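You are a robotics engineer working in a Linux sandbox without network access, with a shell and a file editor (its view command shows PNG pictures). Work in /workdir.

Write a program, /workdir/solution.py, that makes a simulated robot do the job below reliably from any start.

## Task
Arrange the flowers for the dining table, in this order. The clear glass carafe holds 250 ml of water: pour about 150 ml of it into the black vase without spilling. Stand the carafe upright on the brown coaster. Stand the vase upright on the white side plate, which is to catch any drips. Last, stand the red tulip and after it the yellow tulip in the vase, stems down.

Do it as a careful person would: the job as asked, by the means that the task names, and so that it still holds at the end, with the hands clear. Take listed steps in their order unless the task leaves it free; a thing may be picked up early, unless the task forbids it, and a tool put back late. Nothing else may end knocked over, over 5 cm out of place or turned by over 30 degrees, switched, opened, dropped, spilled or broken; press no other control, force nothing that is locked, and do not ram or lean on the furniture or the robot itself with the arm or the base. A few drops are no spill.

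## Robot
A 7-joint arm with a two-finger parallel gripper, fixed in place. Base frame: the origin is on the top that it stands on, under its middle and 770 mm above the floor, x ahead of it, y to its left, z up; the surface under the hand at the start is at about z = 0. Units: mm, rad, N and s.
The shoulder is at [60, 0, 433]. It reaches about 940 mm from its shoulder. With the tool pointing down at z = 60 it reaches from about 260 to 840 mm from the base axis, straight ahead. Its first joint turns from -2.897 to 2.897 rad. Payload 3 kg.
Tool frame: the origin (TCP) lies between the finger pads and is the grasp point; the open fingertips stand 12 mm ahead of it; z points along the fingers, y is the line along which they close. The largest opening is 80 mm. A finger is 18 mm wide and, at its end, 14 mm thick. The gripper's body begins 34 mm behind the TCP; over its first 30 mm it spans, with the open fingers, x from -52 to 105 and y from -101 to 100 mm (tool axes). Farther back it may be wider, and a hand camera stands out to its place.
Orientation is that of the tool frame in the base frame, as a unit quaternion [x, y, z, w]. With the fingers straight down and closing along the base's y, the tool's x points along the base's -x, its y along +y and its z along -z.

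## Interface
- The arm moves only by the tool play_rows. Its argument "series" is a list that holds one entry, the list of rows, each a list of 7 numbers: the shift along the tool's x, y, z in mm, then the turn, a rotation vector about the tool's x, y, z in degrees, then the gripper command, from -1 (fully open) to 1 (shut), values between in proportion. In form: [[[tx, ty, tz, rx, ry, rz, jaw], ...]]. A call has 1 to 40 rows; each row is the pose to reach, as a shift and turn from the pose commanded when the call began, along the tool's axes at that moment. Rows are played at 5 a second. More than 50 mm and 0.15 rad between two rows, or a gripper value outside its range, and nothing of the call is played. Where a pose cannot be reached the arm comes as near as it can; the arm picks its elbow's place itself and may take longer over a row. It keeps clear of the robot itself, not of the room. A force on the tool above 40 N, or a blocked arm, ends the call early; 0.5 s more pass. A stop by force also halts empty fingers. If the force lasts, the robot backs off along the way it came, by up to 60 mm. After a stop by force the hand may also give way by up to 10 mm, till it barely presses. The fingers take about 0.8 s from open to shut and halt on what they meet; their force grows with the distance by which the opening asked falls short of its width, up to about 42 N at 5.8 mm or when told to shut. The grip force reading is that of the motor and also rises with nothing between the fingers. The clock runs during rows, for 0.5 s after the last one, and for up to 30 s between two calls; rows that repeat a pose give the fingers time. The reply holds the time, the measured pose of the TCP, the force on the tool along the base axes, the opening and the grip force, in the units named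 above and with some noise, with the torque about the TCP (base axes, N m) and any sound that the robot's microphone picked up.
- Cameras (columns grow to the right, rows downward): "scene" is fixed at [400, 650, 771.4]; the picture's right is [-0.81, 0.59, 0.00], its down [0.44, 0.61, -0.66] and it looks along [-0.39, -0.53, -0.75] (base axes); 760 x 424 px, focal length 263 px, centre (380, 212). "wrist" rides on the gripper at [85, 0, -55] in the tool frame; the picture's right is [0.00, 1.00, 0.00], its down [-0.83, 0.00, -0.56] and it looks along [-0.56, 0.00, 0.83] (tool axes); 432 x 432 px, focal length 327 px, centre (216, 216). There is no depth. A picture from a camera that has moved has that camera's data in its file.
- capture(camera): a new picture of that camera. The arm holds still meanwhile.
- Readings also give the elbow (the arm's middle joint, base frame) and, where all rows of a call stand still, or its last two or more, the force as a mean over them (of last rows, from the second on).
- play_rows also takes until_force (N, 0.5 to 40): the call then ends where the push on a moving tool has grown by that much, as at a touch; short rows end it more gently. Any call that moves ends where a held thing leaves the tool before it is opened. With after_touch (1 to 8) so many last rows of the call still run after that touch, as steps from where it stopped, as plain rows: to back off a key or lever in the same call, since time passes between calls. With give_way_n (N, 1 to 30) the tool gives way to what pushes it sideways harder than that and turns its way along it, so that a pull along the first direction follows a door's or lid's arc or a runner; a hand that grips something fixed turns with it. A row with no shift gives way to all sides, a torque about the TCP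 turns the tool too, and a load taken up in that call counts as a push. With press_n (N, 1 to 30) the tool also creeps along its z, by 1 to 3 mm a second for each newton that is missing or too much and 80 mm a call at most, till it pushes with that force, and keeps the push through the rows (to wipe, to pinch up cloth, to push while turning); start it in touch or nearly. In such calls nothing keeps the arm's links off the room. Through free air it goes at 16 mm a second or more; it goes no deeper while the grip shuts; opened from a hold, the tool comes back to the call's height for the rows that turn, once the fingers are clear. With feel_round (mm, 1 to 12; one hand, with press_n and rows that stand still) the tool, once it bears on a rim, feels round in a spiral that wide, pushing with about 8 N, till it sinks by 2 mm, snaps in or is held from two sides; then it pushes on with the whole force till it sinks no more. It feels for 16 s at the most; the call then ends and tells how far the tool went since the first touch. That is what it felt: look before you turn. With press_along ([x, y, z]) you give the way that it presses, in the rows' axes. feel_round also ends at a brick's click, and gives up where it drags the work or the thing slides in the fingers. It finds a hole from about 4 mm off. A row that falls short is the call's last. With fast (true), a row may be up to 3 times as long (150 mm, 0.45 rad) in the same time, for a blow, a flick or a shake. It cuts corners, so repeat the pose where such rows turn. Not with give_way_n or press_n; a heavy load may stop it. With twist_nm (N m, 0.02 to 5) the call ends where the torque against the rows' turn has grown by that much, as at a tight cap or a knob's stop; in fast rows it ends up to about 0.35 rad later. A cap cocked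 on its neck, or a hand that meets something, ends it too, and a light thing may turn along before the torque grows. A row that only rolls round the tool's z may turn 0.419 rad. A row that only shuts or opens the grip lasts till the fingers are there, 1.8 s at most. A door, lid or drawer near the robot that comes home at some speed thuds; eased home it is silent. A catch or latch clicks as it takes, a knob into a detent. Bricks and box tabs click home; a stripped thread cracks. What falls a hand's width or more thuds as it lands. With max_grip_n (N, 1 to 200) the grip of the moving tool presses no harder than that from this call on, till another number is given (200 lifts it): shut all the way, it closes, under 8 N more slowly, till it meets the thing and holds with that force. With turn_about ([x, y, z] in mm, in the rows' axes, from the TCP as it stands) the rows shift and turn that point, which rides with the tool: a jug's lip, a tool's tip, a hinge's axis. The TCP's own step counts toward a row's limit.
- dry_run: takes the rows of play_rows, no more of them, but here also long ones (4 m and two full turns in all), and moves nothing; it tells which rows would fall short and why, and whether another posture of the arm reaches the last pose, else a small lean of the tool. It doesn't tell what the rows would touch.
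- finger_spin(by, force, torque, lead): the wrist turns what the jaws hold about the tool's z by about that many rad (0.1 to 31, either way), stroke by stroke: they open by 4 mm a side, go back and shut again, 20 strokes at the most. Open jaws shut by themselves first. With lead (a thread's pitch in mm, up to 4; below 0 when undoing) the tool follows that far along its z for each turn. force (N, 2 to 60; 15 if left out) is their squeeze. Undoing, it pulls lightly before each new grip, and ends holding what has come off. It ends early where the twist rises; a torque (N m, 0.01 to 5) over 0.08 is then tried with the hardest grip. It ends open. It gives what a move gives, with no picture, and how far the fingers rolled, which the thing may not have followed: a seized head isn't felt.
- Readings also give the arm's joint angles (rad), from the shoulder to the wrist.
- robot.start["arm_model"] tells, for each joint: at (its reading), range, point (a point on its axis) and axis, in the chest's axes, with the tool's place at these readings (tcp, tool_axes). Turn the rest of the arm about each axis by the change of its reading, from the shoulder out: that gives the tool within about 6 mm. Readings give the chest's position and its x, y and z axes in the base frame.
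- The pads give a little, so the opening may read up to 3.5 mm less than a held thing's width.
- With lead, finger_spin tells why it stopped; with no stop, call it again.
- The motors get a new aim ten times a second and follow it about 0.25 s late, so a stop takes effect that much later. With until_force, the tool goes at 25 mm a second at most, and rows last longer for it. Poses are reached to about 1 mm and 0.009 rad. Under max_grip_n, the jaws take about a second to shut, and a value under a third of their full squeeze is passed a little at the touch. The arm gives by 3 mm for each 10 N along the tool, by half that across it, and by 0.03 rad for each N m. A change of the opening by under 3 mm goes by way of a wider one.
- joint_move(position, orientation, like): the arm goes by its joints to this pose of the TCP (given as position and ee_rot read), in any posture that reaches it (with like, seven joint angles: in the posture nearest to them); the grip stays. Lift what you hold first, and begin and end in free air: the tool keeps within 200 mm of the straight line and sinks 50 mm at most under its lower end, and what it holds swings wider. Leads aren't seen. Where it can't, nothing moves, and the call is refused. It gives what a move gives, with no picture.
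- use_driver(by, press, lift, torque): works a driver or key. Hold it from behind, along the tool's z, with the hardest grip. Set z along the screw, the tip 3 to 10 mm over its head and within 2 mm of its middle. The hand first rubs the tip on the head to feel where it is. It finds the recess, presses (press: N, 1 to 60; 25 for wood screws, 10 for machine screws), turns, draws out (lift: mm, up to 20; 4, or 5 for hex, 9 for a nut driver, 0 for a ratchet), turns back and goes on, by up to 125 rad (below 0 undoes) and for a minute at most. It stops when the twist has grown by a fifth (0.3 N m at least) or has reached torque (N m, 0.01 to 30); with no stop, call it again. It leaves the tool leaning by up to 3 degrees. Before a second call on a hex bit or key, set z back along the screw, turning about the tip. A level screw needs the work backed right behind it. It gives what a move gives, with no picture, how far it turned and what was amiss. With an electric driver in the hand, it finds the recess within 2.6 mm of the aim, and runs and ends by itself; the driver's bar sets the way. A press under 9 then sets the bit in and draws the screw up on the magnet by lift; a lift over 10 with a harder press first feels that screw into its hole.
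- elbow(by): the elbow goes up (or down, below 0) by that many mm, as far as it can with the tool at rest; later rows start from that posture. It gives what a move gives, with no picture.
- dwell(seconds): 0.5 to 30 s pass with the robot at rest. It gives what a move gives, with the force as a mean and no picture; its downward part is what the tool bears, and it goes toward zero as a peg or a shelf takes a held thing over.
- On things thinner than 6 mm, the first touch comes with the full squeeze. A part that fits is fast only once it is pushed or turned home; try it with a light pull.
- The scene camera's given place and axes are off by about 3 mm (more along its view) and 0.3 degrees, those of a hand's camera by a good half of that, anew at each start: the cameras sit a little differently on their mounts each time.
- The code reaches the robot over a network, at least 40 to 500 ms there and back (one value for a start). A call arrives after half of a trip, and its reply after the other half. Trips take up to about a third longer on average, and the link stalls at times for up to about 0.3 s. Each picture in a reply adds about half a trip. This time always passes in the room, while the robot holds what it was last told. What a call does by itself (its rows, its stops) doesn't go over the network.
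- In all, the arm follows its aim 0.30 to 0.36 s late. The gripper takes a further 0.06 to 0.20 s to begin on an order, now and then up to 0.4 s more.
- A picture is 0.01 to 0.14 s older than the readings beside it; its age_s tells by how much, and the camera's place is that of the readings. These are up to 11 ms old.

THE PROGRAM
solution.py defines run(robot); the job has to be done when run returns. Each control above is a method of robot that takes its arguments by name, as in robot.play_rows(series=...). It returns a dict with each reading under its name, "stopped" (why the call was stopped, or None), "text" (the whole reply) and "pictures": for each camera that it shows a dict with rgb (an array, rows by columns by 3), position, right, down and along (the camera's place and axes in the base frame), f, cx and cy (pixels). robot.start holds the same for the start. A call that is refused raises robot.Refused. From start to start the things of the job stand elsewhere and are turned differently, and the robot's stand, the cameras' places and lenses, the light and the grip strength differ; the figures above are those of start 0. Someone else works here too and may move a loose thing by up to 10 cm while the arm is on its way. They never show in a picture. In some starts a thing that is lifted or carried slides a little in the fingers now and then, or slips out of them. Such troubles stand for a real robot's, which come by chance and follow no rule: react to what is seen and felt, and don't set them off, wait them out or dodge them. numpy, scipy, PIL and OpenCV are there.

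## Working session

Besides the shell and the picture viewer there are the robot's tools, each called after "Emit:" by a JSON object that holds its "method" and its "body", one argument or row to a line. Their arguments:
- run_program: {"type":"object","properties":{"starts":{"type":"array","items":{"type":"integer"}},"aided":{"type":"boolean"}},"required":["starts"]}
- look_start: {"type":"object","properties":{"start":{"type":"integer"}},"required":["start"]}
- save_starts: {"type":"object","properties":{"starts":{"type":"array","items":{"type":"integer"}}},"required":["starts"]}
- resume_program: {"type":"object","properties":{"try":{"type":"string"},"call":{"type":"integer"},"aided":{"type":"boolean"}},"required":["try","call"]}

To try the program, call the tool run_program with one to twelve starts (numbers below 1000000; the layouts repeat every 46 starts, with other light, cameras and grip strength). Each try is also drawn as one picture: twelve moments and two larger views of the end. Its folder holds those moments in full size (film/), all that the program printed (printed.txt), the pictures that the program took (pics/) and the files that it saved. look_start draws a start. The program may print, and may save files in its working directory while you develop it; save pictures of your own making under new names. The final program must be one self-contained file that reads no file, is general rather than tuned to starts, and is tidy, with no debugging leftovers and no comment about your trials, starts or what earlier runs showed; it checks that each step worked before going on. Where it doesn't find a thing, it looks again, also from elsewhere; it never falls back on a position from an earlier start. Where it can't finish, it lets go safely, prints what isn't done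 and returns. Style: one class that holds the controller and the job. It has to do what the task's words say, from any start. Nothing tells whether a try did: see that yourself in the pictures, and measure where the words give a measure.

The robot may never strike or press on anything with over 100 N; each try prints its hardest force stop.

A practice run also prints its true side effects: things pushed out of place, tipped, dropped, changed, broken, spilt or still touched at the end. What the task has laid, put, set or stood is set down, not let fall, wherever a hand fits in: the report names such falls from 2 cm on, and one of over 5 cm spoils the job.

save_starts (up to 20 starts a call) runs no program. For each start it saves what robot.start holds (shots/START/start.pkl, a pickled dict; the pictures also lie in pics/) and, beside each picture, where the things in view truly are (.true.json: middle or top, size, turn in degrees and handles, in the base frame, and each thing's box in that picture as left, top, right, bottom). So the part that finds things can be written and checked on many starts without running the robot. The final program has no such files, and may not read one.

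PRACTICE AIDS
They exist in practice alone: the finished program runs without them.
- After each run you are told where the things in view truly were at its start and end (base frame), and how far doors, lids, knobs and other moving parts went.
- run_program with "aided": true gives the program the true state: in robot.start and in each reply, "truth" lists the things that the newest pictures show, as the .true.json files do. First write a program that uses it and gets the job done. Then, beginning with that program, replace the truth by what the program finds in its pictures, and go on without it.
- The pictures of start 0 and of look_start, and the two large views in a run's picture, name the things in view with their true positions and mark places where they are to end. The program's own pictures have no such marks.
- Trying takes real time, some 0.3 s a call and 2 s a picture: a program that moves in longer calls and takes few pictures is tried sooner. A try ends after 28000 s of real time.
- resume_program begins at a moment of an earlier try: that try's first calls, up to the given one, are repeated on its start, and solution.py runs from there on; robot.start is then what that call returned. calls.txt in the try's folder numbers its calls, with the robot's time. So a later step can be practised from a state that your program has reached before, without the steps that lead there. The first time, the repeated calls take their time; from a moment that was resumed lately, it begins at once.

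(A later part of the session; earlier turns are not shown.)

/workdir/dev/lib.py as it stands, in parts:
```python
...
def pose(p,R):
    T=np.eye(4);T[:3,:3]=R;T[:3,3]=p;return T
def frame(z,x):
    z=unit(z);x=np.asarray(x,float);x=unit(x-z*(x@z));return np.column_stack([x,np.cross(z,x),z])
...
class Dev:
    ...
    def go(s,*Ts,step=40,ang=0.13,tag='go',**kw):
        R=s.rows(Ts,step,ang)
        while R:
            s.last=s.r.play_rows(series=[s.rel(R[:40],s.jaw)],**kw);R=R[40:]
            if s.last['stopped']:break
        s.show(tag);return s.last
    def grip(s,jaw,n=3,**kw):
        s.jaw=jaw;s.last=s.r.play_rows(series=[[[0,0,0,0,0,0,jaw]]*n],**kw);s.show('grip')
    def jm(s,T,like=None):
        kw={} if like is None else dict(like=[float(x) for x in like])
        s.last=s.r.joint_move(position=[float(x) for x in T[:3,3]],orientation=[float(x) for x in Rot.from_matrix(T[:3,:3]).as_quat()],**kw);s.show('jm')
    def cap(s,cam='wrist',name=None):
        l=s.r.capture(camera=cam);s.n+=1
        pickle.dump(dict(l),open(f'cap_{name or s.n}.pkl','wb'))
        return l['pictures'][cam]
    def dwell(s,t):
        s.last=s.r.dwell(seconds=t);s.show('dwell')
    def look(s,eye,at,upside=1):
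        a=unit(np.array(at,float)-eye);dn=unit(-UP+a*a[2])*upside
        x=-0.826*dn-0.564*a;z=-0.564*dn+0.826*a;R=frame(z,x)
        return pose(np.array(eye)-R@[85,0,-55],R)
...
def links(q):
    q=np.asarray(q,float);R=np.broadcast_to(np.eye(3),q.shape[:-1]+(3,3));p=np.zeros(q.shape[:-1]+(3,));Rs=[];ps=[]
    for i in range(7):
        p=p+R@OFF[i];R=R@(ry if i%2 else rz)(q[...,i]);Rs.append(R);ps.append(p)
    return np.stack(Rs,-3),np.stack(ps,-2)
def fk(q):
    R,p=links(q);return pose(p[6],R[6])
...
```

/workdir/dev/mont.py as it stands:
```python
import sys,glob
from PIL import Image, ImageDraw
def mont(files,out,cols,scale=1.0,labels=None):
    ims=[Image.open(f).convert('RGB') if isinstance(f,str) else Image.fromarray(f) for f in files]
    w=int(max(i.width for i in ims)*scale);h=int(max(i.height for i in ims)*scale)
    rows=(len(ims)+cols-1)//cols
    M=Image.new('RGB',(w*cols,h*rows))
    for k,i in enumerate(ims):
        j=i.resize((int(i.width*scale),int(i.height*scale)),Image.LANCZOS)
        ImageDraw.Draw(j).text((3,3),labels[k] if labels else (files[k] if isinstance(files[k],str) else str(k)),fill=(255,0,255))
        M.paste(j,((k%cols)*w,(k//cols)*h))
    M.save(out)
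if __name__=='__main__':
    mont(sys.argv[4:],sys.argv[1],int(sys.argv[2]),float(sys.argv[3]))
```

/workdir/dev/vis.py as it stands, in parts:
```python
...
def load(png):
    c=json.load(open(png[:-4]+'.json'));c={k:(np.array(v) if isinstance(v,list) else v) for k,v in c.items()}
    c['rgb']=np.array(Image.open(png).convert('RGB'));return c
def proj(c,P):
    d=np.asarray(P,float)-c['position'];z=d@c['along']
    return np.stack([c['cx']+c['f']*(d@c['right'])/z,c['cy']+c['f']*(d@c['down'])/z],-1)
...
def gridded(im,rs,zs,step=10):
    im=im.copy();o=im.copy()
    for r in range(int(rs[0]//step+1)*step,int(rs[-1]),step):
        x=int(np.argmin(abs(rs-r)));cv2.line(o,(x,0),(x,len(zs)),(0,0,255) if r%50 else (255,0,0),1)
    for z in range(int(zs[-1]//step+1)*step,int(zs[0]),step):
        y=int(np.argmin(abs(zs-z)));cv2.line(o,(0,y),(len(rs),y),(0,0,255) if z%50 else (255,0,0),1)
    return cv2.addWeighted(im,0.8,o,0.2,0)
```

```bash
cd /workdir; cut -c1-260 runs/004_start0/printed.txt | head -75; ls runs/004_start0/pics | grep png | tr '\n' ' '
```

```text
like [ 1.35  0.35  0.05  2.07 -1.31  1.82 -0.69]
jm t 3.4 p [352.1, 439.9, 400.1] F [0.6, -1.0, 1.3] M [0.02, -0.01, -0.03] w 80.1 g 0.0 q [1.318, 0.354, 0.091, 2.065, -1.316, 1.827, -0.684] 
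clock: 3.4
position: [352.1, 439.9, 400.1]
ee_rot: [0.683, -0.184, 0.683, 0.183]
force: [0.6, -1.0, 1.3]
moment: [0.02, -0.01, -0.03]
gripper_width: 80.1
grasp_force: 0.0
joint angles: [1.318, 0.354, 0.091, 2.065, -1.316, 1.827, -0.684]
elbow: [97.3, 185.6, 699.7]
chest position: [-0.1, -0.2, 433.0]
chest axes: [[1.0, 0.0, 0.0], [0.0, 1.0, 0.0], [0.0, 0.0, 1.0]]
grip t 6.2 p [351.9, 440.1, 400.0] F [0.3, 0.7, 0.4] M [-0.01, 0.02, -0.03] w 80.1 g 0.0 q [1.318, 0.354, 0.091, 2.063, -1.316, 1.827, -0.682] 
go t 7.2 p [351.9, 440.1, 399.9] F [-0.6, -0.1, -0.5] M [-0.01, 0.0, -0.01] w 80.1 g 0.2 q [1.318, 0.354, 0.091, 2.065, -1.316, 1.827, -0.691] 
{'stopped': None, 'text': 'every row is in reach', 'every row is in reach': '', 'truth': [{'name': 'carafe', 'centre': [447.0, 385.0, 125.0], 'size': [98.0, 98.0, 250.0], 'yaw': 135.0, 'tilt': 0, 'foot_top_z': [0.0, 250.0]}, {'name': 'vase', 'centre': [342.0, 
go t 9.3 p [351.4, 440.1, 192.4] F [-0.2, -0.1, 0.2] M [-0.04, -0.01, 0.03] w 80.1 g 0.1 q [1.333, 0.82, 0.061, 1.892, -1.292, 1.744, -0.4] 
go t 10.2 p [351.6, 440.3, 195.6] F [-0.4, 0.5, -0.2] M [0.02, 0.01, 0.0] w 80.1 g 0.0 q [1.333, 0.813, 0.061, 1.897, -1.292, 1.745, -0.394] 
   weigh [-0.02, 0.07, 0.09] [-0.01, 0.0, -0.03] [351.6, 440.4, 195.7] 80.1 [0.682, -0.184, 0.685, 0.18] 14.1
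go t 16.5 p [446.8, 385.7, 196.7] F [1.2, -0.4, -0.5] M [0.0, -0.02, 0.0] w 80.1 g 0.2 q [1.211, 0.766, -0.035, 1.993, -1.436, 1.602, -0.384] 
grip t 18.9 p [446.4, 385.2, 196.6] F [-0.7, -1.1, -0.3] M [0.03, 0.03, 0.0] w 54.5 g 42.2 q [1.211, 0.766, -0.035, 1.995, -1.436, 1.602, -0.38] 
go t 20.9 p [444.7, 385.6, 234.6] F [-0.2, 0.4, -7.3] M [-0.02, -0.01, -0.03] w 54.5 g 41.9 q [1.213, 0.67, -0.033, 2.044, -1.431, 1.614, -0.429] 
   weigh [0.04, 0.05, -7.52] [0.01, 0.01, -0.04] [444.7, 385.6, 234.5] 54.5 [0.682, -0.184, 0.683, 0.186] 24.5
   weigh [0.09, -0.03, -7.51] [0.03, 0.01, 0.01] [444.7, 385.6, 234.5] 54.5 [0.682, -0.183, 0.683, 0.186] 28.2
go t 31.4 p [414.2, 255.4, 353.6] F [-0.7, -0.1, -7.0] M [-0.01, 0.03, -0.02] w 54.5 g 41.5 q [1.157, 0.255, -0.042, 2.344, -1.203, 1.765, -0.511] 
   weigh [0.01, -0.07, -7.64] [0.02, 0.03, 0.02] [414.2, 255.8, 353.5] 54.5 [0.645, -0.297, 0.639, 0.297] 35.0
go t 38.4 p [404.2, 251.1, 297.8] F [-0.8, 0.6, -7.6] M [-0.46, 0.5, 0.01] w 54.5 g 41.6 q [1.222, 0.389, -0.099, 2.328, -1.157, 1.714, 0.545] 
   weigh [-0.25, -0.09, -7.54] [-0.48, 0.54, 0.0] [404.0, 251.0, 297.6] 54.5 [0.429, -0.56, 0.708, -0.031] 42.0
tilt62 t 44.4 p [399.5, 245.7, 286.5] F [-0.4, -0.1, -6.4] M [-0.5, 0.61, 0.02] w 54.5 g 42.2 q [1.227, 0.403, -0.101, 2.344, -1.152, 1.696, 0.702] 
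   weigh [-0.2, 0.01, -7.39] [-0.51, 0.63, -0.04] [399.8, 245.8, 286.8] 54.5 [0.397, -0.587, 0.702, -0.072] 47.0
   weigh [0.06, -0.21, -7.63] [-0.49, 0.62, -0.01] [399.8, 245.7, 286.8] 54.5 [0.397, -0.586, 0.702, -0.073] 50.7
tilt68 t 52.6 p [397.7, 244.4, 277.7] F [-0.1, -0.6, -7.5] M [-0.52, 0.67, 0.0] w 54.5 g 42.0 q [1.232, 0.429, -0.105, 2.337, -1.143, 1.693, 0.824] 
   weigh [0.02, 0.03, -7.58] [-0.54, 0.63, 0.02] [397.7, 244.3, 277.7] 54.5 [0.364, -0.606, 0.699, -0.109] 55.3
   weigh [0.08, -0.01, -7.58] [-0.53, 0.6, 0.03] [397.7, 244.3, 277.7] 54.5 [0.364, -0.606, 0.699, -0.109] 58.9
tilt73 t 60.7 p [397.5, 244.2, 272.8] F [1.0, 0.2, -7.4] M [-0.52, 0.65, 0.0] w 54.5 g 42.1 q [1.234, 0.442, -0.108, 2.334, -1.141, 1.686, 0.922] 
   weigh [-0.02, 0.2, -7.68] [-0.54, 0.68, 0.03] [397.4, 244.2, 272.8] 54.5 [0.336, -0.623, 0.692, -0.141] 63.4
   weigh [0.12, 0.0, -7.48] [-0.58, 0.62, 0.03] [397.4, 244.2, 272.8] 54.5 [0.336, -0.623, 0.692, -0.141] 67.0
tilt77 t 68.6 p [395.5, 242.6, 267.6] F [-0.5, 0.1, -7.0] M [-0.5, 0.62, 0.02] w 54.5 g 41.9 q [1.237, 0.452, -0.108, 2.337, -1.138, 1.679, 1.002] 
   weigh [0.04, -0.06, -7.44] [-0.54, 0.6, -0.03] [395.4, 242.6, 267.5] 54.5 [0.315, -0.633, 0.688, -0.164] 71.2
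   weigh [-0.01, -0.01, -7.66] [-0.57, 0.66, 0.01] [395.4, 242.6, 267.5] 54.5 [0.315, -0.633, 0.688, -0.164] 74.9
tilt80 t 76.2 p [394.7, 241.2, 265.8] F [0.3, 0.5, -7.8] M [-0.55, 0.63, -0.02] w 54.5 g 42.2 q [1.241, 0.456, -0.112, 2.34, -1.138, 1.677, 1.063] 
   weigh [0.08, 0.06, -7.58] [-0.54, 0.63, -0.02] [394.8, 241.0, 266.3] 54.5 [0.298, -0.641, 0.683, -0.184] 78.9
   weigh [-0.06, -0.13, -7.47] [-0.55, 0.62, -0.01] [394.8, 241.0, 266.3] 54.5 [0.298, -0.641, 0.683, -0.184] 82.5
tilt82 t 84.1 p [394.6, 240.9, 267.9] F [0.8, 0.1, -8.3] M [-0.53, 0.64, 0.01] w 54.5 g 42.0 q [1.243, 0.447, -0.113, 2.344, -1.138, 1.677, 1.089] 
   weigh [-0.03, -0.02, -7.44] [-0.54, 0.63, 0.03] [394.6, 241.0, 267.9] 54.5 [0.288, -0.646, 0.68, -0.194] 86.8
   weigh [0.13, -0.03, -7.55] [-0.54, 0.66, 0.0] [394.6, 241.0, 267.9] 54.5 [0.288, -0.646, 0.68, -0.194] 90.4
tilt84 t 91.6 p [393.1, 240.6, 270.3] F [0.2, 0.6, -6.9] M [-0.53, 0.62, 0.0] w 54.5 g 42.0 q [1.246, 0.435, -0.113, 2.353, -1.136, 1.676, 1.129] 
   weigh [0.17, -0.08, -7.46] [-0.53, 0.67, 0.01] [393.1, 240.6, 270.3] 54.5 [0.276, -0.653, 0.674, -0.208] 94.2
   weigh [-0.07, -0.09, -7.43] [-0.51, 0.61, -0.03] [393.1, 240.6, 270.3] 54.5 [0.276, -0.653, 0.674, -0.208] 97.8
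tilt86 t 99.0 p [392.8, 240.3, 271.2] F [0.5, 0.7, -8.4] M [-0.51, 0.66, 0.0] w 54.5 g 42.4 q [1.25, 0.438, -0.115, 2.351, -1.138, 1.684, 1.155] 
   weigh [-0.06, 0.04, -7.45] [-0.53, 0.68, 0.01] [392.8, 240.3, 271.3] 54.5 [0.265, -0.654, 0.674, -0.219] 101.7
   weigh [-0.02, -0.08, -7.45] [-0.54, 0.64, 0.0] [392.8, 240.3, 271.3] 54.5 [0.265, -0.654, 0.674, -0.219] 105.3
tilt88 t 106.9 p [390.7, 239.1, 274.2] F [-0.4, -0.1, -7.1] M [-0.52, 0.65, 0.03] w 54.5 g 41.9 q [1.253, 0.426, -0.115, 2.361, -1.134, 1.684, 1.192] 
   weigh [0.03, -0.04, -7.61] [-0.51, 0.64, 0.0] [390.7, 239.0, 274.1] 54.5 [0.254, -0.659, 0.669, -0.231] 109.6
   weigh [0.01, 0.04, -7.45] [-0.56, 0.65, -0.01] [390.7, 239.0, 274.1] 54.5 [0.254, -0.659, 0.669, -0.231] 113.2
tilt90 t 114.4 p [390.5, 237.3, 276.2] F [-0.2, -0.4, -7.6] M [-0.51, 0.62, 0.01] w 54.5 g 42.1 q [1.253, 0.414, -0.117, 2.368, -1.136, 1.682, 1.22] 
   weigh [-0.03, -0.11, -7.44] [-0.54, 0.62, -0.01] [390.5, 237.2, 275.8] 54.5 [-0.242, 0.664, -0.664, 0.243] 117.0
   weigh [0.13, -0.09, -7.14] [-0.49, 0.56, 0.0] [390.5, 237.2, 275.8] 54.5 [-0.242, 0.664, -0.664, 0.243] 120.7
tilt92 t 122.3 p [389.5, 237.6, 278.6] F [0.3, -0.3, -6.6] M [-0.47, 0.59, -0.03] w 54.5 g 42.1 q [1.257, 0.408, -0.119, 2.372, -1.134, 1.686, 1.255] 
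   weigh [-0.18, 0.15, -7.05] [-0.46, 0.58, -0.03] [389.6, 237.7, 278.6] 54.5 [-0.231, 0.669, -0.659, 0.254] 124.9
   weigh [0.02, -0.16, -6.65] [-0.46, 0.57, 0.01] [389.6, 237.7, 278.6] 54.5 [-0.231, 0.669, -0.659, 0.254] 128.6
tilt94 t 129.7 p [388.8, 236.9, 279.4] F [-0.4, -0.3, -6.2] M [-0.43, 0.52, -0.04] w 54.5 g 41.7 q [1.258, 0.407, -0.12, 2.37, -1.127, 1.688, 1.29] 
   weigh [0.22, -0.04, -6.29] [-0.42, 0.53, 0.03] [388.9, 236.8, 279.4] 54.5 [-0.217, 0.674, -0.656, 0.263] 132.4
   weigh [-0.03, -0.01, -6.37] [-0.43, 0.5, 0.01] [388.9, 236.8, 279.4] 54.5 [-0.216, 0.674, -0.656, 0.264] 136.0
tilt96 t 137.7 p [387.5, 234.9, 282.2] F [-0.2, 0.2, -6.3] M [-0.41, 0.47, 0.0] w 54.5 g 41.7 q [1.26, 0.393, -0.12, 2.386, -1.134, 1.686, 1.326] 
   weigh [-0.07, 0.06, -5.98] [-0.42, 0.46, -0.01] [387.6, 234.8, 281.4] 54.5 [-0.207, 0.676, -0.65, 0.277] 140.3
   weigh [-0.02, -0.13, -5.83] [-0.4, 0.5, 0.05] [387.6, 234.8, 281.4] 54.5 [-0.207, 0.676, -0.65, 0.277] 143.9
go t 145.9 p [393.5, 242.0, 266.3] F [0.8, 0.1, -5.1] M [-0.39, 0.49, -0.01] w 54.5 g 41.4 q [1.236, 0.454, -0.103, 2.339, -1.136, 1.682, 1.058] 
   weigh [0.08, 0.07, -5.78] [-0.39, 0.49, 0.01] [393.6, 241.9, 266.2] 54.5 [0.299, -0.64, 0.684, -0.183] 149.6
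[{'name': 'carafe', 'centre': [448.0, 287.0, 253.0], 'size': [98.0, 98.0, 250.0], 'yaw': 128.0, 'tilt': 80, 'foot_top_z': [172.0, 335.0]}, {'name': 'vase', 'centre': [342.0, 187.0, 100.0], 'size': [135.0, 131.0, 199.0], 'yaw': -123.0, 'tilt': 0, 'foot_top_z': 
go t 154.1 p [411.5, 255.3, 354.1] F [0.7, -0.1, -5.7] M [-0.03, 0.04, 0.0] w 54.5 g 42.0 q [1.154, 0.26, -0.033, 2.34, -1.197, 1.782, -0.492] 
   weigh [0.1, 0.04, -5.77] [0.0, -0.01, -0.01] [411.3, 255.2, 354.6] 54.5 [0.642, -0.299, 0.639, 0.3] 157.8
000_scene.png 000_wrist.png 008_wrist.png 012_wrist.png 014_wrist.png 015_scene.png 020_wrist.png 027_wrist.png 049_wrist.png 050_scene.png 063_wrist.png 064_scene.png 073_wrist.png 074_scene.png 083_wrist.png 084_scene.png 094_wrist.png 
```

View /workdir/runs/004_start0/film.png

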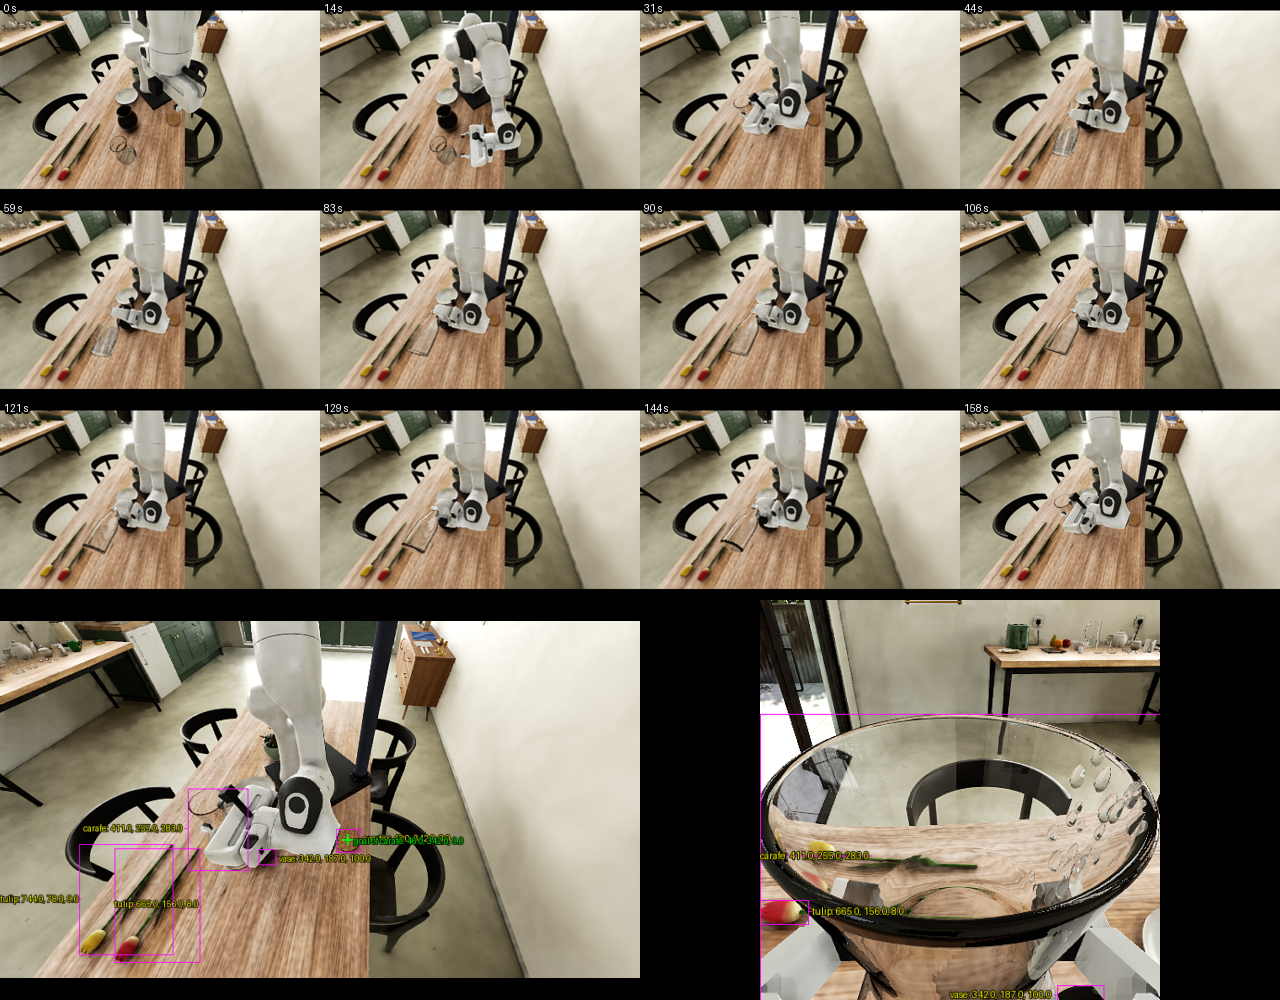

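```bash
cd /workdir; python3 dev/mont.py dev/m.png 4 1.1 runs/004_start0/pics/0{08,12,20,27,49,63,73,83}_wrist.png
```

```text
(no output)
```

View /workdir/dev/m.png

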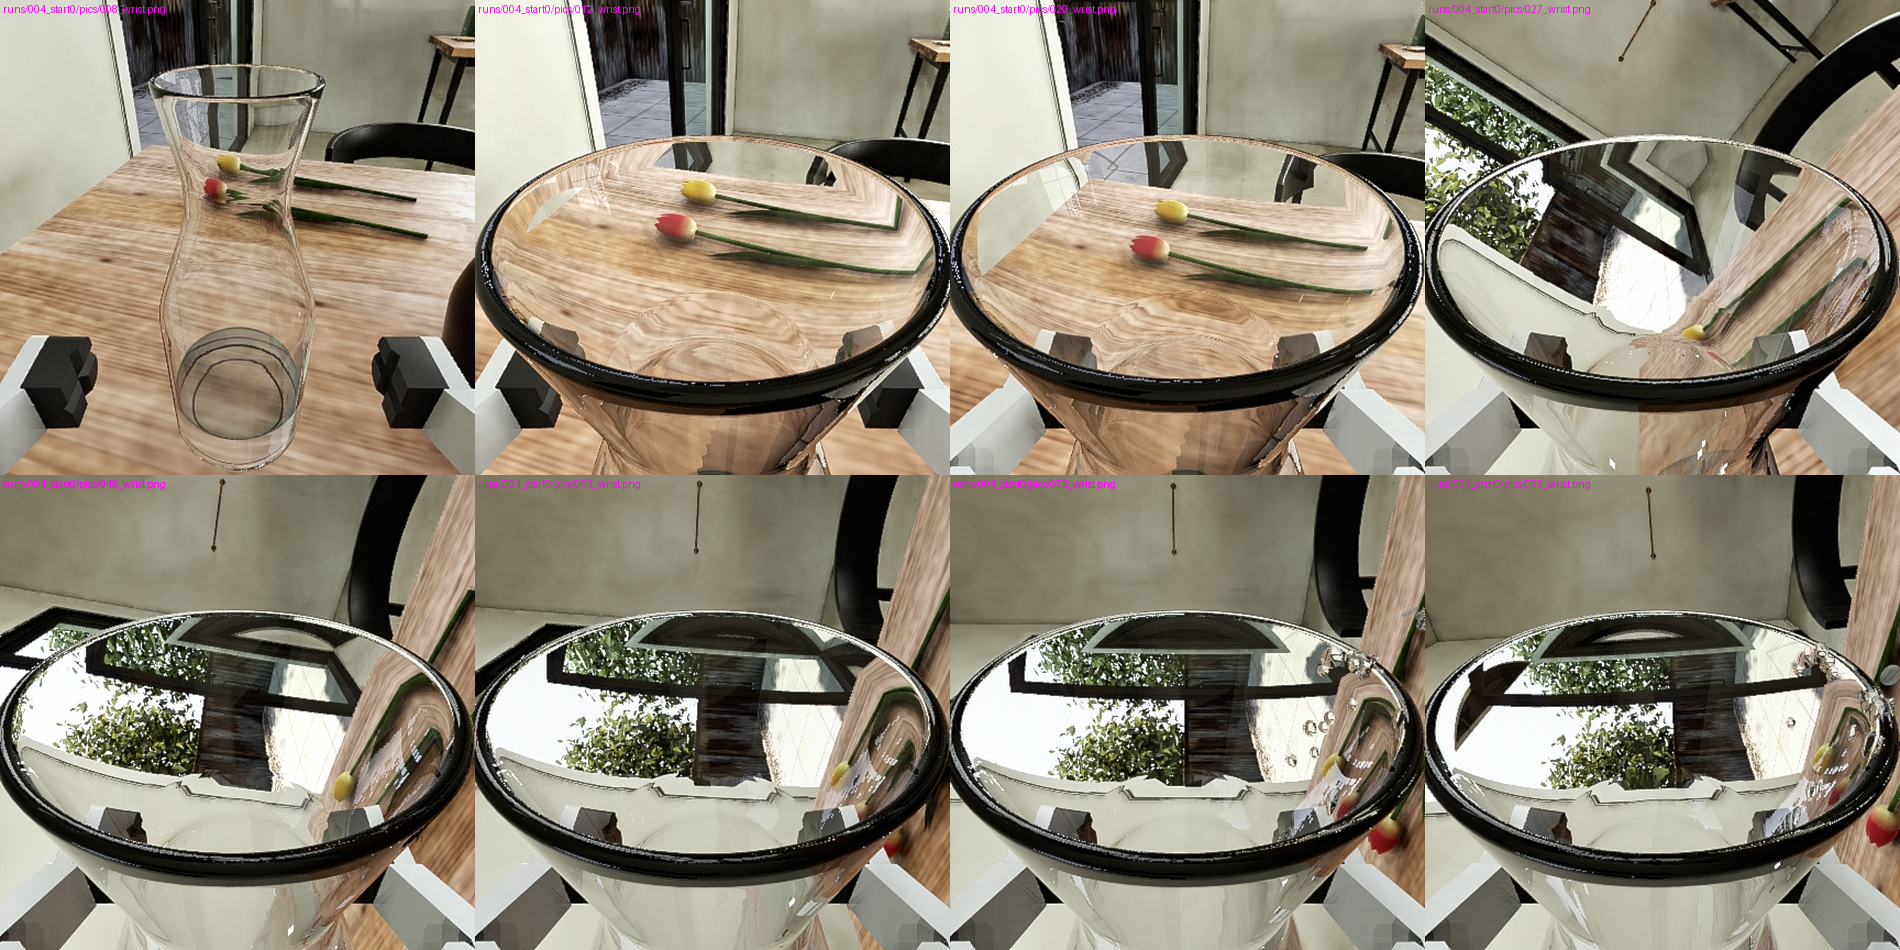

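```bash
cd /workdir; python3 - <<'E'
import sys;sys.path.insert(0,'/workdir/dev')
from vis import *
from lib import *
out=[]
for s in (12,17,21,18,0,22):
    t=json.load(open(f'/workdir/shots/{s}/pics/000_scene.true.json'))['things']
    tu=[x for x in t if x['name']=='tulip'];a=np.radians(tu[0]['yaw']+90)
    X=np.array([np.cos(a),np.sin(a),0]);Y=np.array([-X[1],X[0],0]);o=np.array(tu[0]['centre'][:2]+[-770])
    c=load(f'/workdir/shots/{s}/pics/000_scene.png')
    xs=np.arange(-1000,1500,6.);ys=np.arange(1700,-1000,-6.)
    P=o+xs[None,:,None]*X+ys[:,None,None]*Y
    uv=(proj(c,P)-0.5).astype(np.float32);uv[(P-c['position'])@c['along']<0]=-9;im=cv2.remap(c['rgb'],uv[...,0],uv[...,1],cv2.INTER_CUBIC)
    out.append(gridded(im,xs,ys,250))
Image.fromarray(np.vstack([np.hstack(out[:3]),np.hstack(out[3:])])).save('/workdir/dev/m.png')
def track(q,T1,n=40):
    T0=fk(q);rv=Rot.from_matrix(T0[:3,:3].T@T1[:3,:3]).as_rotvec();q=np.array(q)
    for i in range(1,n+1):
        T=pose(T0[:3,3]+(T1[:3,3]-T0[:3,3])*i/n,T0[:3,:3]@Rot.from_rotvec(rv*i/n).as_matrix())
        for _ in range(2):
            R,p=links(q);A=np.array([R[j][:,1 if j%2 else 2] for j in range(7)]);P=p.copy();P[6]=p[6]
            J=np.vstack([np.cross(A,p[6]-P).T/300,A.T]);e=np.r_[(T[:3,3]-p[6])/300,Rot.from_matrix(T[:3,:3]@R[6].T).as_rotvec()]
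            q=q+np.linalg.pinv(J)@e
    return q
S=[[1.318, 0.354, 0.091, 2.065, -1.316, 1.827, -0.691],[1.333, 0.82, 0.061, 1.892, -1.292, 1.744, -0.4],[1.211, 0.766, -0.035, 1.993, -1.436, 1.602, -0.384],[1.213, 0.67, -0.033, 2.044, -1.431, 1.614, -0.429],[1.157, 0.255, -0.042, 2.344, -1.203, 1.765, -0.511],[1.222, 0.389, -0.099, 2.328, -1.157, 1.714, 0.545]]
for a,b in zip(S,S[1:]):print(track(a,fk(b))-b)
S=[[1.14, -0.159, 0.054, 2.023, 0.009, 1.278, 1.192],[1.342, 0.077, 0.394, 2.363, -1.164, 1.606, -0.649],[1.466, 0.672, 0.225, 2.206, -1.393, 1.859, -0.244],[1.302, 0.483, 0.187, 2.34, -1.506, 1.606, -0.319],[1.068, -0.103, 0.138, 2.454, -1.185, 1.005, -0.963],[1.803, -0.757, -0.454, 3.033, -1.312, 1.408, -0.805]]
for a,b in zip(S,S[1:]):print(track(a,fk(b))-b)
E
```

```text
[-0.01  0.    0.01 -0.   -0.01  0.01  0.  ]
[ 0.  0. -0.  0.  0. -0. -0.]
[ 0.  0. -0.  0.  0. -0. -0.]
[ 0.01  0.   -0.02  0.    0.   -0.   -0.  ]
[-0.02 -0.    0.02 -0.   -0.    0.01  0.  ]
[ 0.05 -0.   -0.05  0.    0.   -0.   -0.  ]
[-0.03  0.01  0.03 -0.   -0.01  0.02  0.  ]
[ 0. -0. -0.  0.  0. -0. -0.]
[ 0.02  0.   -0.02 -0.   -0.    0.    0.  ]
[-0.62  0.05  0.62  0.03  0.23 -0.38 -0.14]
```

View /workdir/dev/m.png

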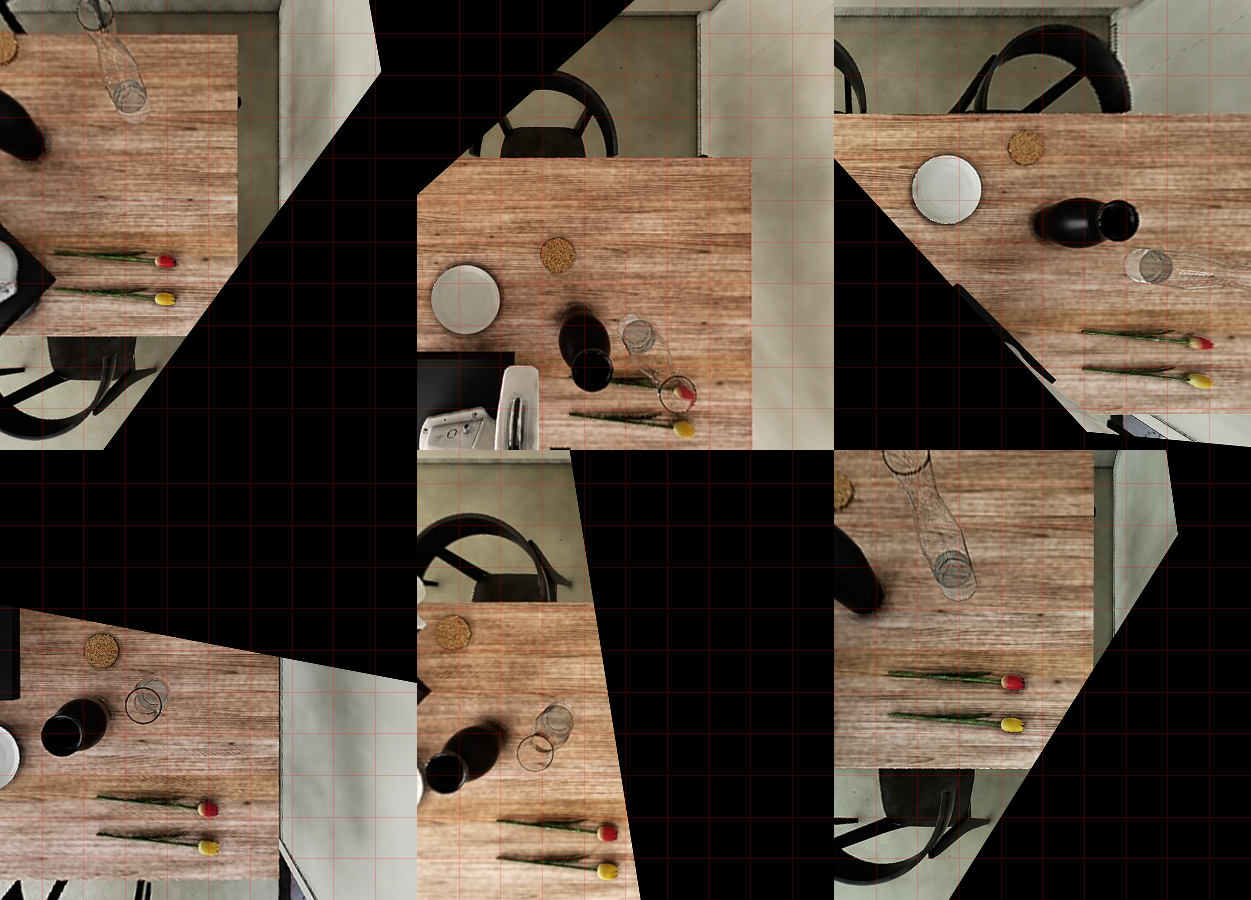

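```bash
cd /workdir
cat > dev/p_geom.py <<'E'
# ---------------------------------------------------------------- geometry

UP = np.array([0.0, 0.0, 1.0])
SHOULDER = np.array([60.0, 0.0, 433.0])
LINK_OFFSETS = np.array([SHOULDER, [0, 0, 0], [0, 0, 0], [82.5, 0, 316], [-82.5, 0, 384], [0, 0, 0], [-88, 0, 207]])
JOINT_RANGE = np.array([[-2.862, 2.862], [-1.728, 1.728], [-2.862, 2.862], [0.47, 3.037],
                        [-2.862, 2.862], [-0.576, 3.124], [-3.648, 2.077]])


def unit(v):
    v = np.asarray(v, float)
    return v / np.linalg.norm(v, axis=-1, keepdims=True)


def level(yaw):
    """The level unit vector that points towards yaw."""
    return np.stack([np.cos(yaw), np.sin(yaw), np.zeros_like(yaw)], -1)


def yaw_of(v):
    return np.arctan2(v[..., 1], v[..., 0])


def wrap(angle):
    return (angle + np.pi) % (2 * np.pi) - np.pi


def at(xy, z):
    return np.array([xy[0], xy[1], z], float)


def turn(axis, angle):
    """Rotation matrices about the coordinate axis with that index."""
    angle = np.asarray(angle, float)
    i, j = (axis + 1) % 3, (axis + 2) % 3
    rot = np.zeros(angle.shape + (3, 3))
    rot[..., axis, axis] = 1
    rot[..., i, i] = rot[..., j, j] = np.cos(angle)
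    rot[..., j, i] = np.sin(angle)
    rot[..., i, j] = -rot[..., j, i]
    return rot


def pose(position, rotation):
    position, rotation = np.asarray(position, float), np.asarray(rotation, float)
    out = np.zeros(np.broadcast_shapes(position.shape[:-1], rotation.shape[:-2]) + (4, 4))
    out[..., :3, :3], out[..., :3, 3], out[..., 3, 3] = rotation, position, 1
    return out


def shifted(frame, shift):
    return pose(frame[..., :3, 3] + shift, frame[..., :3, :3])


def apply(frame, points):
    return np.asarray(points, float) @ frame[:3, :3].T + frame[:3, 3]


def facing(yaw, pitch=0.0, roll=0.0):
    """Tool axes that point towards yaw and down by pitch, camera on top, then rolled about that heading."""
    return turn(2, yaw) @ turn(0, roll) @ turn(1, pitch) @ np.array([[0, 0, 1], [0, -1, 0], [1, 0, 0.0]])


def between(frames, step=25.0, step_angle=0.1):
    """Poses along the straight lines through frames, without the first."""
    out = []
    for a, b in zip(frames, frames[1:]):
        spin = Rotation.from_matrix(a[:3, :3].T @ b[:3, :3]).as_rotvec()
        shift = b[:3, 3] - a[:3, 3]
        count = max(1, int(np.ceil(max(np.linalg.norm(shift) / step, np.linalg.norm(spin) / step_angle) - 1e-6)))
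        share = np.arange(1, count + 1)[:, None] / count
        out.append(pose(a[:3, 3] + share * shift, a[:3, :3] @ Rotation.from_rotvec(share * spin).as_matrix()))
    return np.concatenate(out)


# ---------------------------------------------------------------- the arm

def link_frames(q):
    """Axes and origins of the seven links; the last is the tool."""
    q = np.asarray(q, float)
    rot, origin = np.broadcast_to(np.eye(3), q.shape[:-1] + (3, 3)), np.zeros(q.shape[:-1] + (3,))
    rots, origins = [], []
    for i in range(7):
        origin = origin + rot @ LINK_OFFSETS[i]
        rot = rot @ turn(1 if i % 2 else 2, q[..., i])
        rots.append(rot)
        origins.append(origin)
    return np.stack(rots, -3), np.stack(origins, -2)


def tool_pose(q):
    rots, origins = link_frames(q)
    return pose(origins[..., 6, :], rots[..., 6, :, :])


def joint_room(q):
    return np.minimum(q - JOINT_RANGE[:, 0], JOINT_RANGE[:, 1] - q).min(-1)


def postures(frame, step=0.03):
    """All sets of joint angles that put the tool at frame, in closed form for a sweep of the last joint."""
    upper, fore = LINK_OFFSETS[3], LINK_OFFSETS[4]
    q7 = np.arange(*JOINT_RANGE[6], step)
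    rot6 = frame[:3, :3] @ turn(2, -q7)
    wrist = frame[:3, 3] - rot6 @ LINK_OFFSETS[6] - SHOULDER
    dot, cross = upper @ fore, upper[0] * fore[2] - upper[2] * fore[0]
    cos4 = ((wrist ** 2).sum(-1) - upper @ upper - fore @ fore) / (2 * np.hypot(dot, cross))
    q4 = np.arctan2(cross, dot) + np.arccos(np.clip(cos4, -1, 1))
    in4, in6 = turn(1, -q4) @ upper + fore, np.einsum("nji,nj->ni", rot6, wrist)
    sin5 = -in6[:, 1] / in4[:, 0]
    real = (abs(cos4) < 1) & (abs(sin5) < 1)
    q4, q7, rot6, in4, in6, sin5 = (x[real] for x in (q4, q7, rot6, in4, in6, sin5))
    found = []
    for q5 in (np.arcsin(sin5), wrap(np.pi - np.arcsin(sin5))):
        q6 = wrap(np.arctan2(in4[:, 0] * np.cos(q5), in4[:, 2]) - np.arctan2(in6[:, 0], in6[:, 2]) - 1) + 1
        rot3 = rot6 @ turn(1, -q6) @ turn(2, -q5) @ turn(1, -q4)
        for s in (1, -1):
            found.append(np.stack([np.arctan2(s * rot3[:, 1, 2], s * rot3[:, 0, 2]),
                                   s * np.arccos(np.clip(rot3[:, 2, 2], -1, 1)),
                                   np.arctan2(s * rot3[:, 2, 1], -s * rot3[:, 2, 0]), q4, q5, q6, q7], 1))
    found = np.concatenate(found)
    return found[joint_room(found) > 0]


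def step_towards(q, frames):
    """One least-motion step of the joints towards the tool poses, as the controller takes it; also the miss."""
    rots, origins = link_frames(q)
    axes = np.stack([rots[:, i, :, 1 if i % 2 else 2] for i in range(7)], 1)
    jac = np.concatenate([np.cross(axes, origins[:, 6:] - origins) / 300, axes], 2)
    spin = 0.5 * np.cross(rots[:, 6], frames[:, :3, :3], axis=1).sum(2)
    miss = np.concatenate([(frames[:, :3, 3] - origins[:, 6]) / 300, spin], 1)
    push = np.linalg.solve(jac.transpose(0, 2, 1) @ jac + 3e-4 * np.eye(6), miss[..., None])
    return q + np.clip((jac @ push)[..., 0], -0.4, 0.4), np.linalg.norm(miss, axis=1)


# The arm as balls: link, centre in that link's frame, radius.
ARM_BALLS = np.array(
    [(0, 0, -70, 0, 62), (0, 0, 0, -70, 62), (0, 0, 0, -140, 62),
     (1, 0, 70, 0, 62), (1, 0, 0, 0, 62), (1, 0, 15, 100, 60), (1, 0, 0, 175, 58),
     (2, 0, 0, 240, 58), (2, 45, 25, 280, 58), (2, 82, 55, 316, 58),
     (3, 0, -55, 0, 58), (3, -42, -25, 50, 58), (3, -82, 0, 100, 58),
     (4, 0, 0, -225, 56), (4, 0, 45, -180, 46), (4, 0, 82, -130, 34), (4, 0, 88, -75, 38), (4, 0, 78, 0, 54),
     (5, 0, 5, 0, 54), (5, -45, 0, -5, 48), (5, -88, 0, -35, 50), (5, -88, 0, 15, 50),
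     (6, 0, 0, -140, 50), (6, 0, -55, -125, 34), (6, 0, 55, -125, 34), (6, 0, 0, -90, 36), (6, 50, 0, -82, 22)]
    + [(6, 0, y, z, 27) for y in (-78, -40, 40, 78) for z in (-60, -92)]
    + [(6, 0, 0, -60, 27), (6, 85, 0, -57, 26)], float)
E
cat > dev/head.py <<'E'
import cv2
import numpy as np
from scipy import ndimage, optimize
from scipy.spatial.transform import Rotation

E
cat dev/base.py dev/head.py dev/p_geom.py > dev/lib.py
cat >> dev/lib.py <<'E'
def sim(Q,path):
    m=joint_room(Q)
    for T in path:
        F=np.broadcast_to(T,(len(Q),4,4));Q1,_=step_towards(Q,F);Q1,e=step_towards(Q1,F)
        m=np.minimum(m,joint_room(Q1));m[(e>0.02)|(abs(Q1-Q).max(1)>0.35)]=-1;Q=Q1
    return Q,m
def best(frames):
    Q=postures(frames[0]);Q=Q[abs(Q[:,2])<1.6]
    if not len(Q):return None,-9
    _,m=sim(Q,between(frames));m=m-0.1*abs(Q[:,2]);k=np.argmax(m);return Q[k],m[k]
E
python3 - <<'E'
import sys;sys.path.insert(0,'/workdir/dev')
from lib import *
v=np.array([342,187,0.]);p=np.array([235,-100,6.])
def pinch(c,a,tilt,z=187,r=40,sg=1):
    o=level(a);zt=-UP*np.cos(tilt)-o*np.sin(tilt);return pose(c+o*r+UP*z,frame(zt,sg*np.cross(UP,o)))
for sg in(1,-1):
  for a in range(-90,120,30):
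    for b in (-60,-30,0,30):
        A=pinch(v,np.radians(a),0.3,sg=sg);B=pinch(p,np.radians(b),0.3,sg=sg)
        q,m=best([shifted(A,UP*80),A,shifted(A,UP*50),shifted(B,UP*50),B])
        if m>0.05:print(sg,a,b,q,round(m,2))
E
```

```text
(no output)
```

```bash
cd /workdir; python3 - <<'E'
import sys;sys.path.insert(0,'/workdir/dev')
from lib import *
v=np.array([342,187,0.]);p=np.array([235,-100,6.])
def pinch(c,a,tilt,z=187,r=40,sg=1):
    o=level(a);zt=-UP*np.cos(tilt)-o*np.sin(tilt);return pose(c+o*r+UP*z,frame(zt,sg*np.cross(UP,o)))
for c in (v,p):
 for sg in(1,-1):
  o=[]
  for a in range(-180,180,30):
        A=pinch(c,np.radians(a),0.3,sg=sg);Q=postures(A)
        if len(Q):k=np.argmax(joint_room(Q));o.append((a,round(float(joint_room(Q[k])),2),np.round(Q[k],1).tolist()))
  print(sg,o)
q=np.array([[1.14, -0.159, 0.054, 2.023, 0.009, 1.278, 1.192]]);T=tool_pose(q[0])
print(sim(q,between([T,shifted(T,[100,0,-100])])))
E
```

```text
1 [(-180, 0.36, [1.9, 0.3, -1.2, 2.7, -2.5, -0.2, 1.6]), (-150, 0.29, [0.1, 0.1, 0.3, 2.8, -2.6, -0.0, 0.9]), (-120, 0.33, [-0.7, 0.2, 0.8, 2.7, -2.5, -0.1, 0.1]), (-90, 0.25, [-0.7, 0.5, 1.2, 2.5, 2.6, -0.3, 0.9]), (-60, 0.28, [-1.5, 1.3, 1.4, 2.8, -1.4, 1.0, -2.5]), (-30, 0.43, [2.0, 1.1, -1.5, 2.6, 1.4, 1.4, 1.5]), (0, 0.52, [2.0, 1.1, -1.4, 2.5, 1.3, 1.4, 1.2]), (30, 0.55, [2.1, 1.2, -1.4, 2.5, 1.2, 1.4, 0.8]), (60, 0.53, [2.2, 1.2, -1.4, 2.5, 1.2, 1.3, 0.4]), (90, 0.44, [-0.8, 0.9, 1.4, 2.6, -1.2, 1.2, 1.6]), (120, 0.32, [-0.8, 0.9, 1.5, 2.7, -1.4, 1.2, 1.3]), (150, 0.2, [1.4, 0.3, -0.4, 2.5, 2.6, -0.4, -2.7])]
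-1 [(-180, 0.36, [1.9, 0.3, -1.2, 2.7, -2.5, -0.2, -1.5]), (-150, 0.28, [1.6, 0.1, -0.8, 2.8, 2.6, -0.0, -0.7]), (-120, 0.33, [-0.7, 0.2, 0.8, 2.7, -2.5, -0.1, -3.1]), (-90, 0.25, [-0.7, 0.5, 1.2, 2.5, 2.6, -0.3, -2.3]), (-60, 0.29, [2.1, 1.0, -1.5, 2.7, 1.5, 1.3, -1.2]), (-30, 0.43, [2.0, 1.2, -1.5, 2.6, 1.5, 1.5, -1.6]), (0, 0.52, [2.0, 1.1, -1.4, 2.5, 1.3, 1.4, -2.0]), (30, 0.56, [-1.0, 1.2, 1.4, 2.5, -1.2, 1.3, -0.7]), (60, 0.53, [-0.8, 1.1, 1.4, 2.5, -1.2, 1.4, -1.1]), (90, 0.45, [-0.8, 1.1, 1.5, 2.6, -1.4, 1.4, -1.5]), (120, 0.32, [-0.8, 0.8, 1.5, 2.7, -1.4, 1.1, -1.9]), (150, 0.2, [1.9, 0.5, -1.1, 2.5, -2.6, -0.4, -0.7])]
1 [(-150, 0.13, [-2.4, 0.2, 1.2, 2.9, -2.7, -0.2, -0.6]), (-120, 0.16, [-2.2, 0.5, 1.3, 2.7, 2.7, -0.4, 0.1]), (-90, 0.04, [-1.0, 0.3, 0.0, 2.6, -2.8, -0.5, -1.2]), (-60, 0.13, [1.3, 1.5, -1.5, 2.9, 1.5, 1.8, 1.0]), (-30, 0.15, [1.4, 1.4, -1.5, 2.9, 1.4, 1.6, 0.7]), (0, 0.12, [1.7, 1.6, -1.4, 2.9, 1.4, 1.7, 0.3]), (30, 0.04, [2.0, 1.7, -1.4, 3.0, 1.5, 1.6, -0.0]), (60, 0.15, [0.4, 0.2, -0.3, 2.7, 2.7, -0.4, -2.1]), (90, 0.14, [1.4, 0.2, -1.1, 2.9, 2.7, -0.2, -2.5])]
-1 [(-150, 0.13, [-2.6, 0.4, 1.6, 2.9, 2.7, -0.2, -2.6]), (-120, 0.16, [-2.2, 0.5, 1.3, 2.7, 2.7, -0.4, -3.1]), (-90, 0.04, [-1.0, 0.3, 0.1, 2.6, -2.8, -0.5, 1.9]), (-60, 0.12, [1.3, 1.3, -1.5, 2.9, 1.4, 1.6, -2.1]), (-30, 0.15, [-2.5, 1.5, 1.5, 2.9, -1.4, 1.7, -0.6]), (0, 0.12, [-2.3, 1.4, 1.5, 2.9, -1.4, 1.6, -1.0]), (30, 0.04, [0.7, 0.4, -1.0, 2.6, -2.8, -0.5, 0.5]), (60, 0.16, [1.1, 0.5, -1.3, 2.7, -2.7, -0.4, -0.0]), (90, 0.13, [1.4, 0.2, -1.1, 2.9, 2.7, -0.3, 0.7])]
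(array([[ 1.06,  0.03, -0.03,  2.06,  0.  ,  1.05,  1.03]]), array([0.89]))
```

```bash
cd /workdir; cat dev/lib.py > solution.py; cat >> solution.py <<'E'
def pinch(c,a,tilt,z=187,r=40,sg=1,phi=0):
    o=level(a);zt=-UP*np.cos(tilt)-o*np.sin(tilt);return pose(c+o*r+UP*z,frame(zt,sg*np.cross(UP,o))@turn(1,phi))
def run(robot):
    d=Dev(robot)
    def thing(n):
        l=robot.capture(camera='scene');return [t for t in l['truth'] if t['name']==n and 'centre' in t]
    def weigh(t=2):
        d.last=robot.dwell(seconds=t);print('   weigh',d.last['mean force'],d.last['moment'],d.last['position'],d.last['gripper_width'],d.last['clock']);return d.last['mean force'][2]
    def near(T):
        Q=postures(T);q=np.array(d.last['joint angles']);return Q[np.argmin(np.linalg.norm(Q-q,axis=1)+3*np.maximum(0,0.25-joint_room(Q))+0.5*abs(Q[:,2]))]
    v=np.array(thing('vase')[0]['centre'])*[1,1,0]
    for eye,tg in ((v+level(np.radians(-20))*330+UP*420,v+UP*120),(v+level(np.radians(-20))*300+UP*260,v+UP*120),(v+level(np.radians(0))*150+UP*480,v+UP*150)):
        T=d.look(eye,tg);d.jm(T,near(T));d.cap()
    first=True
    for tilt,z,r,phi in ((20,187,40,0),(0,187,40,0),(32,189,41,0),(20,187,40,25),(10,180,37,0)):
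        v=np.array(thing('vase')[0]['centre'])*[1,1,0]
        G=pinch(v,np.radians(34),np.radians(tilt),z,r,1,np.radians(phi));P=shifted(G,-G[:3,2]*40+UP*30);print('=====',tilt,z,r,phi,v)
        d.jm(shifted(P,UP*60),near(shifted(P,UP*60)))
        d.grip(0.0,3);d.go(P);d.go(P);d.cap();d.go(G,step=10,until_force=6);d.cap();d.grip(1,5);weigh(1);print(thing('vase'))
        d.go(shifted(d.T(),UP*40),step=8);weigh();print(thing('vase'));d.cap();weigh(5);print(thing('vase'))
        d.go(shifted(d.T(),-UP*45),step=5,until_force=4);weigh(1);print(thing('vase'));d.grip(0,5);d.go(P,step=15);print(thing('vase'))
E
```

```text
(no output)
```

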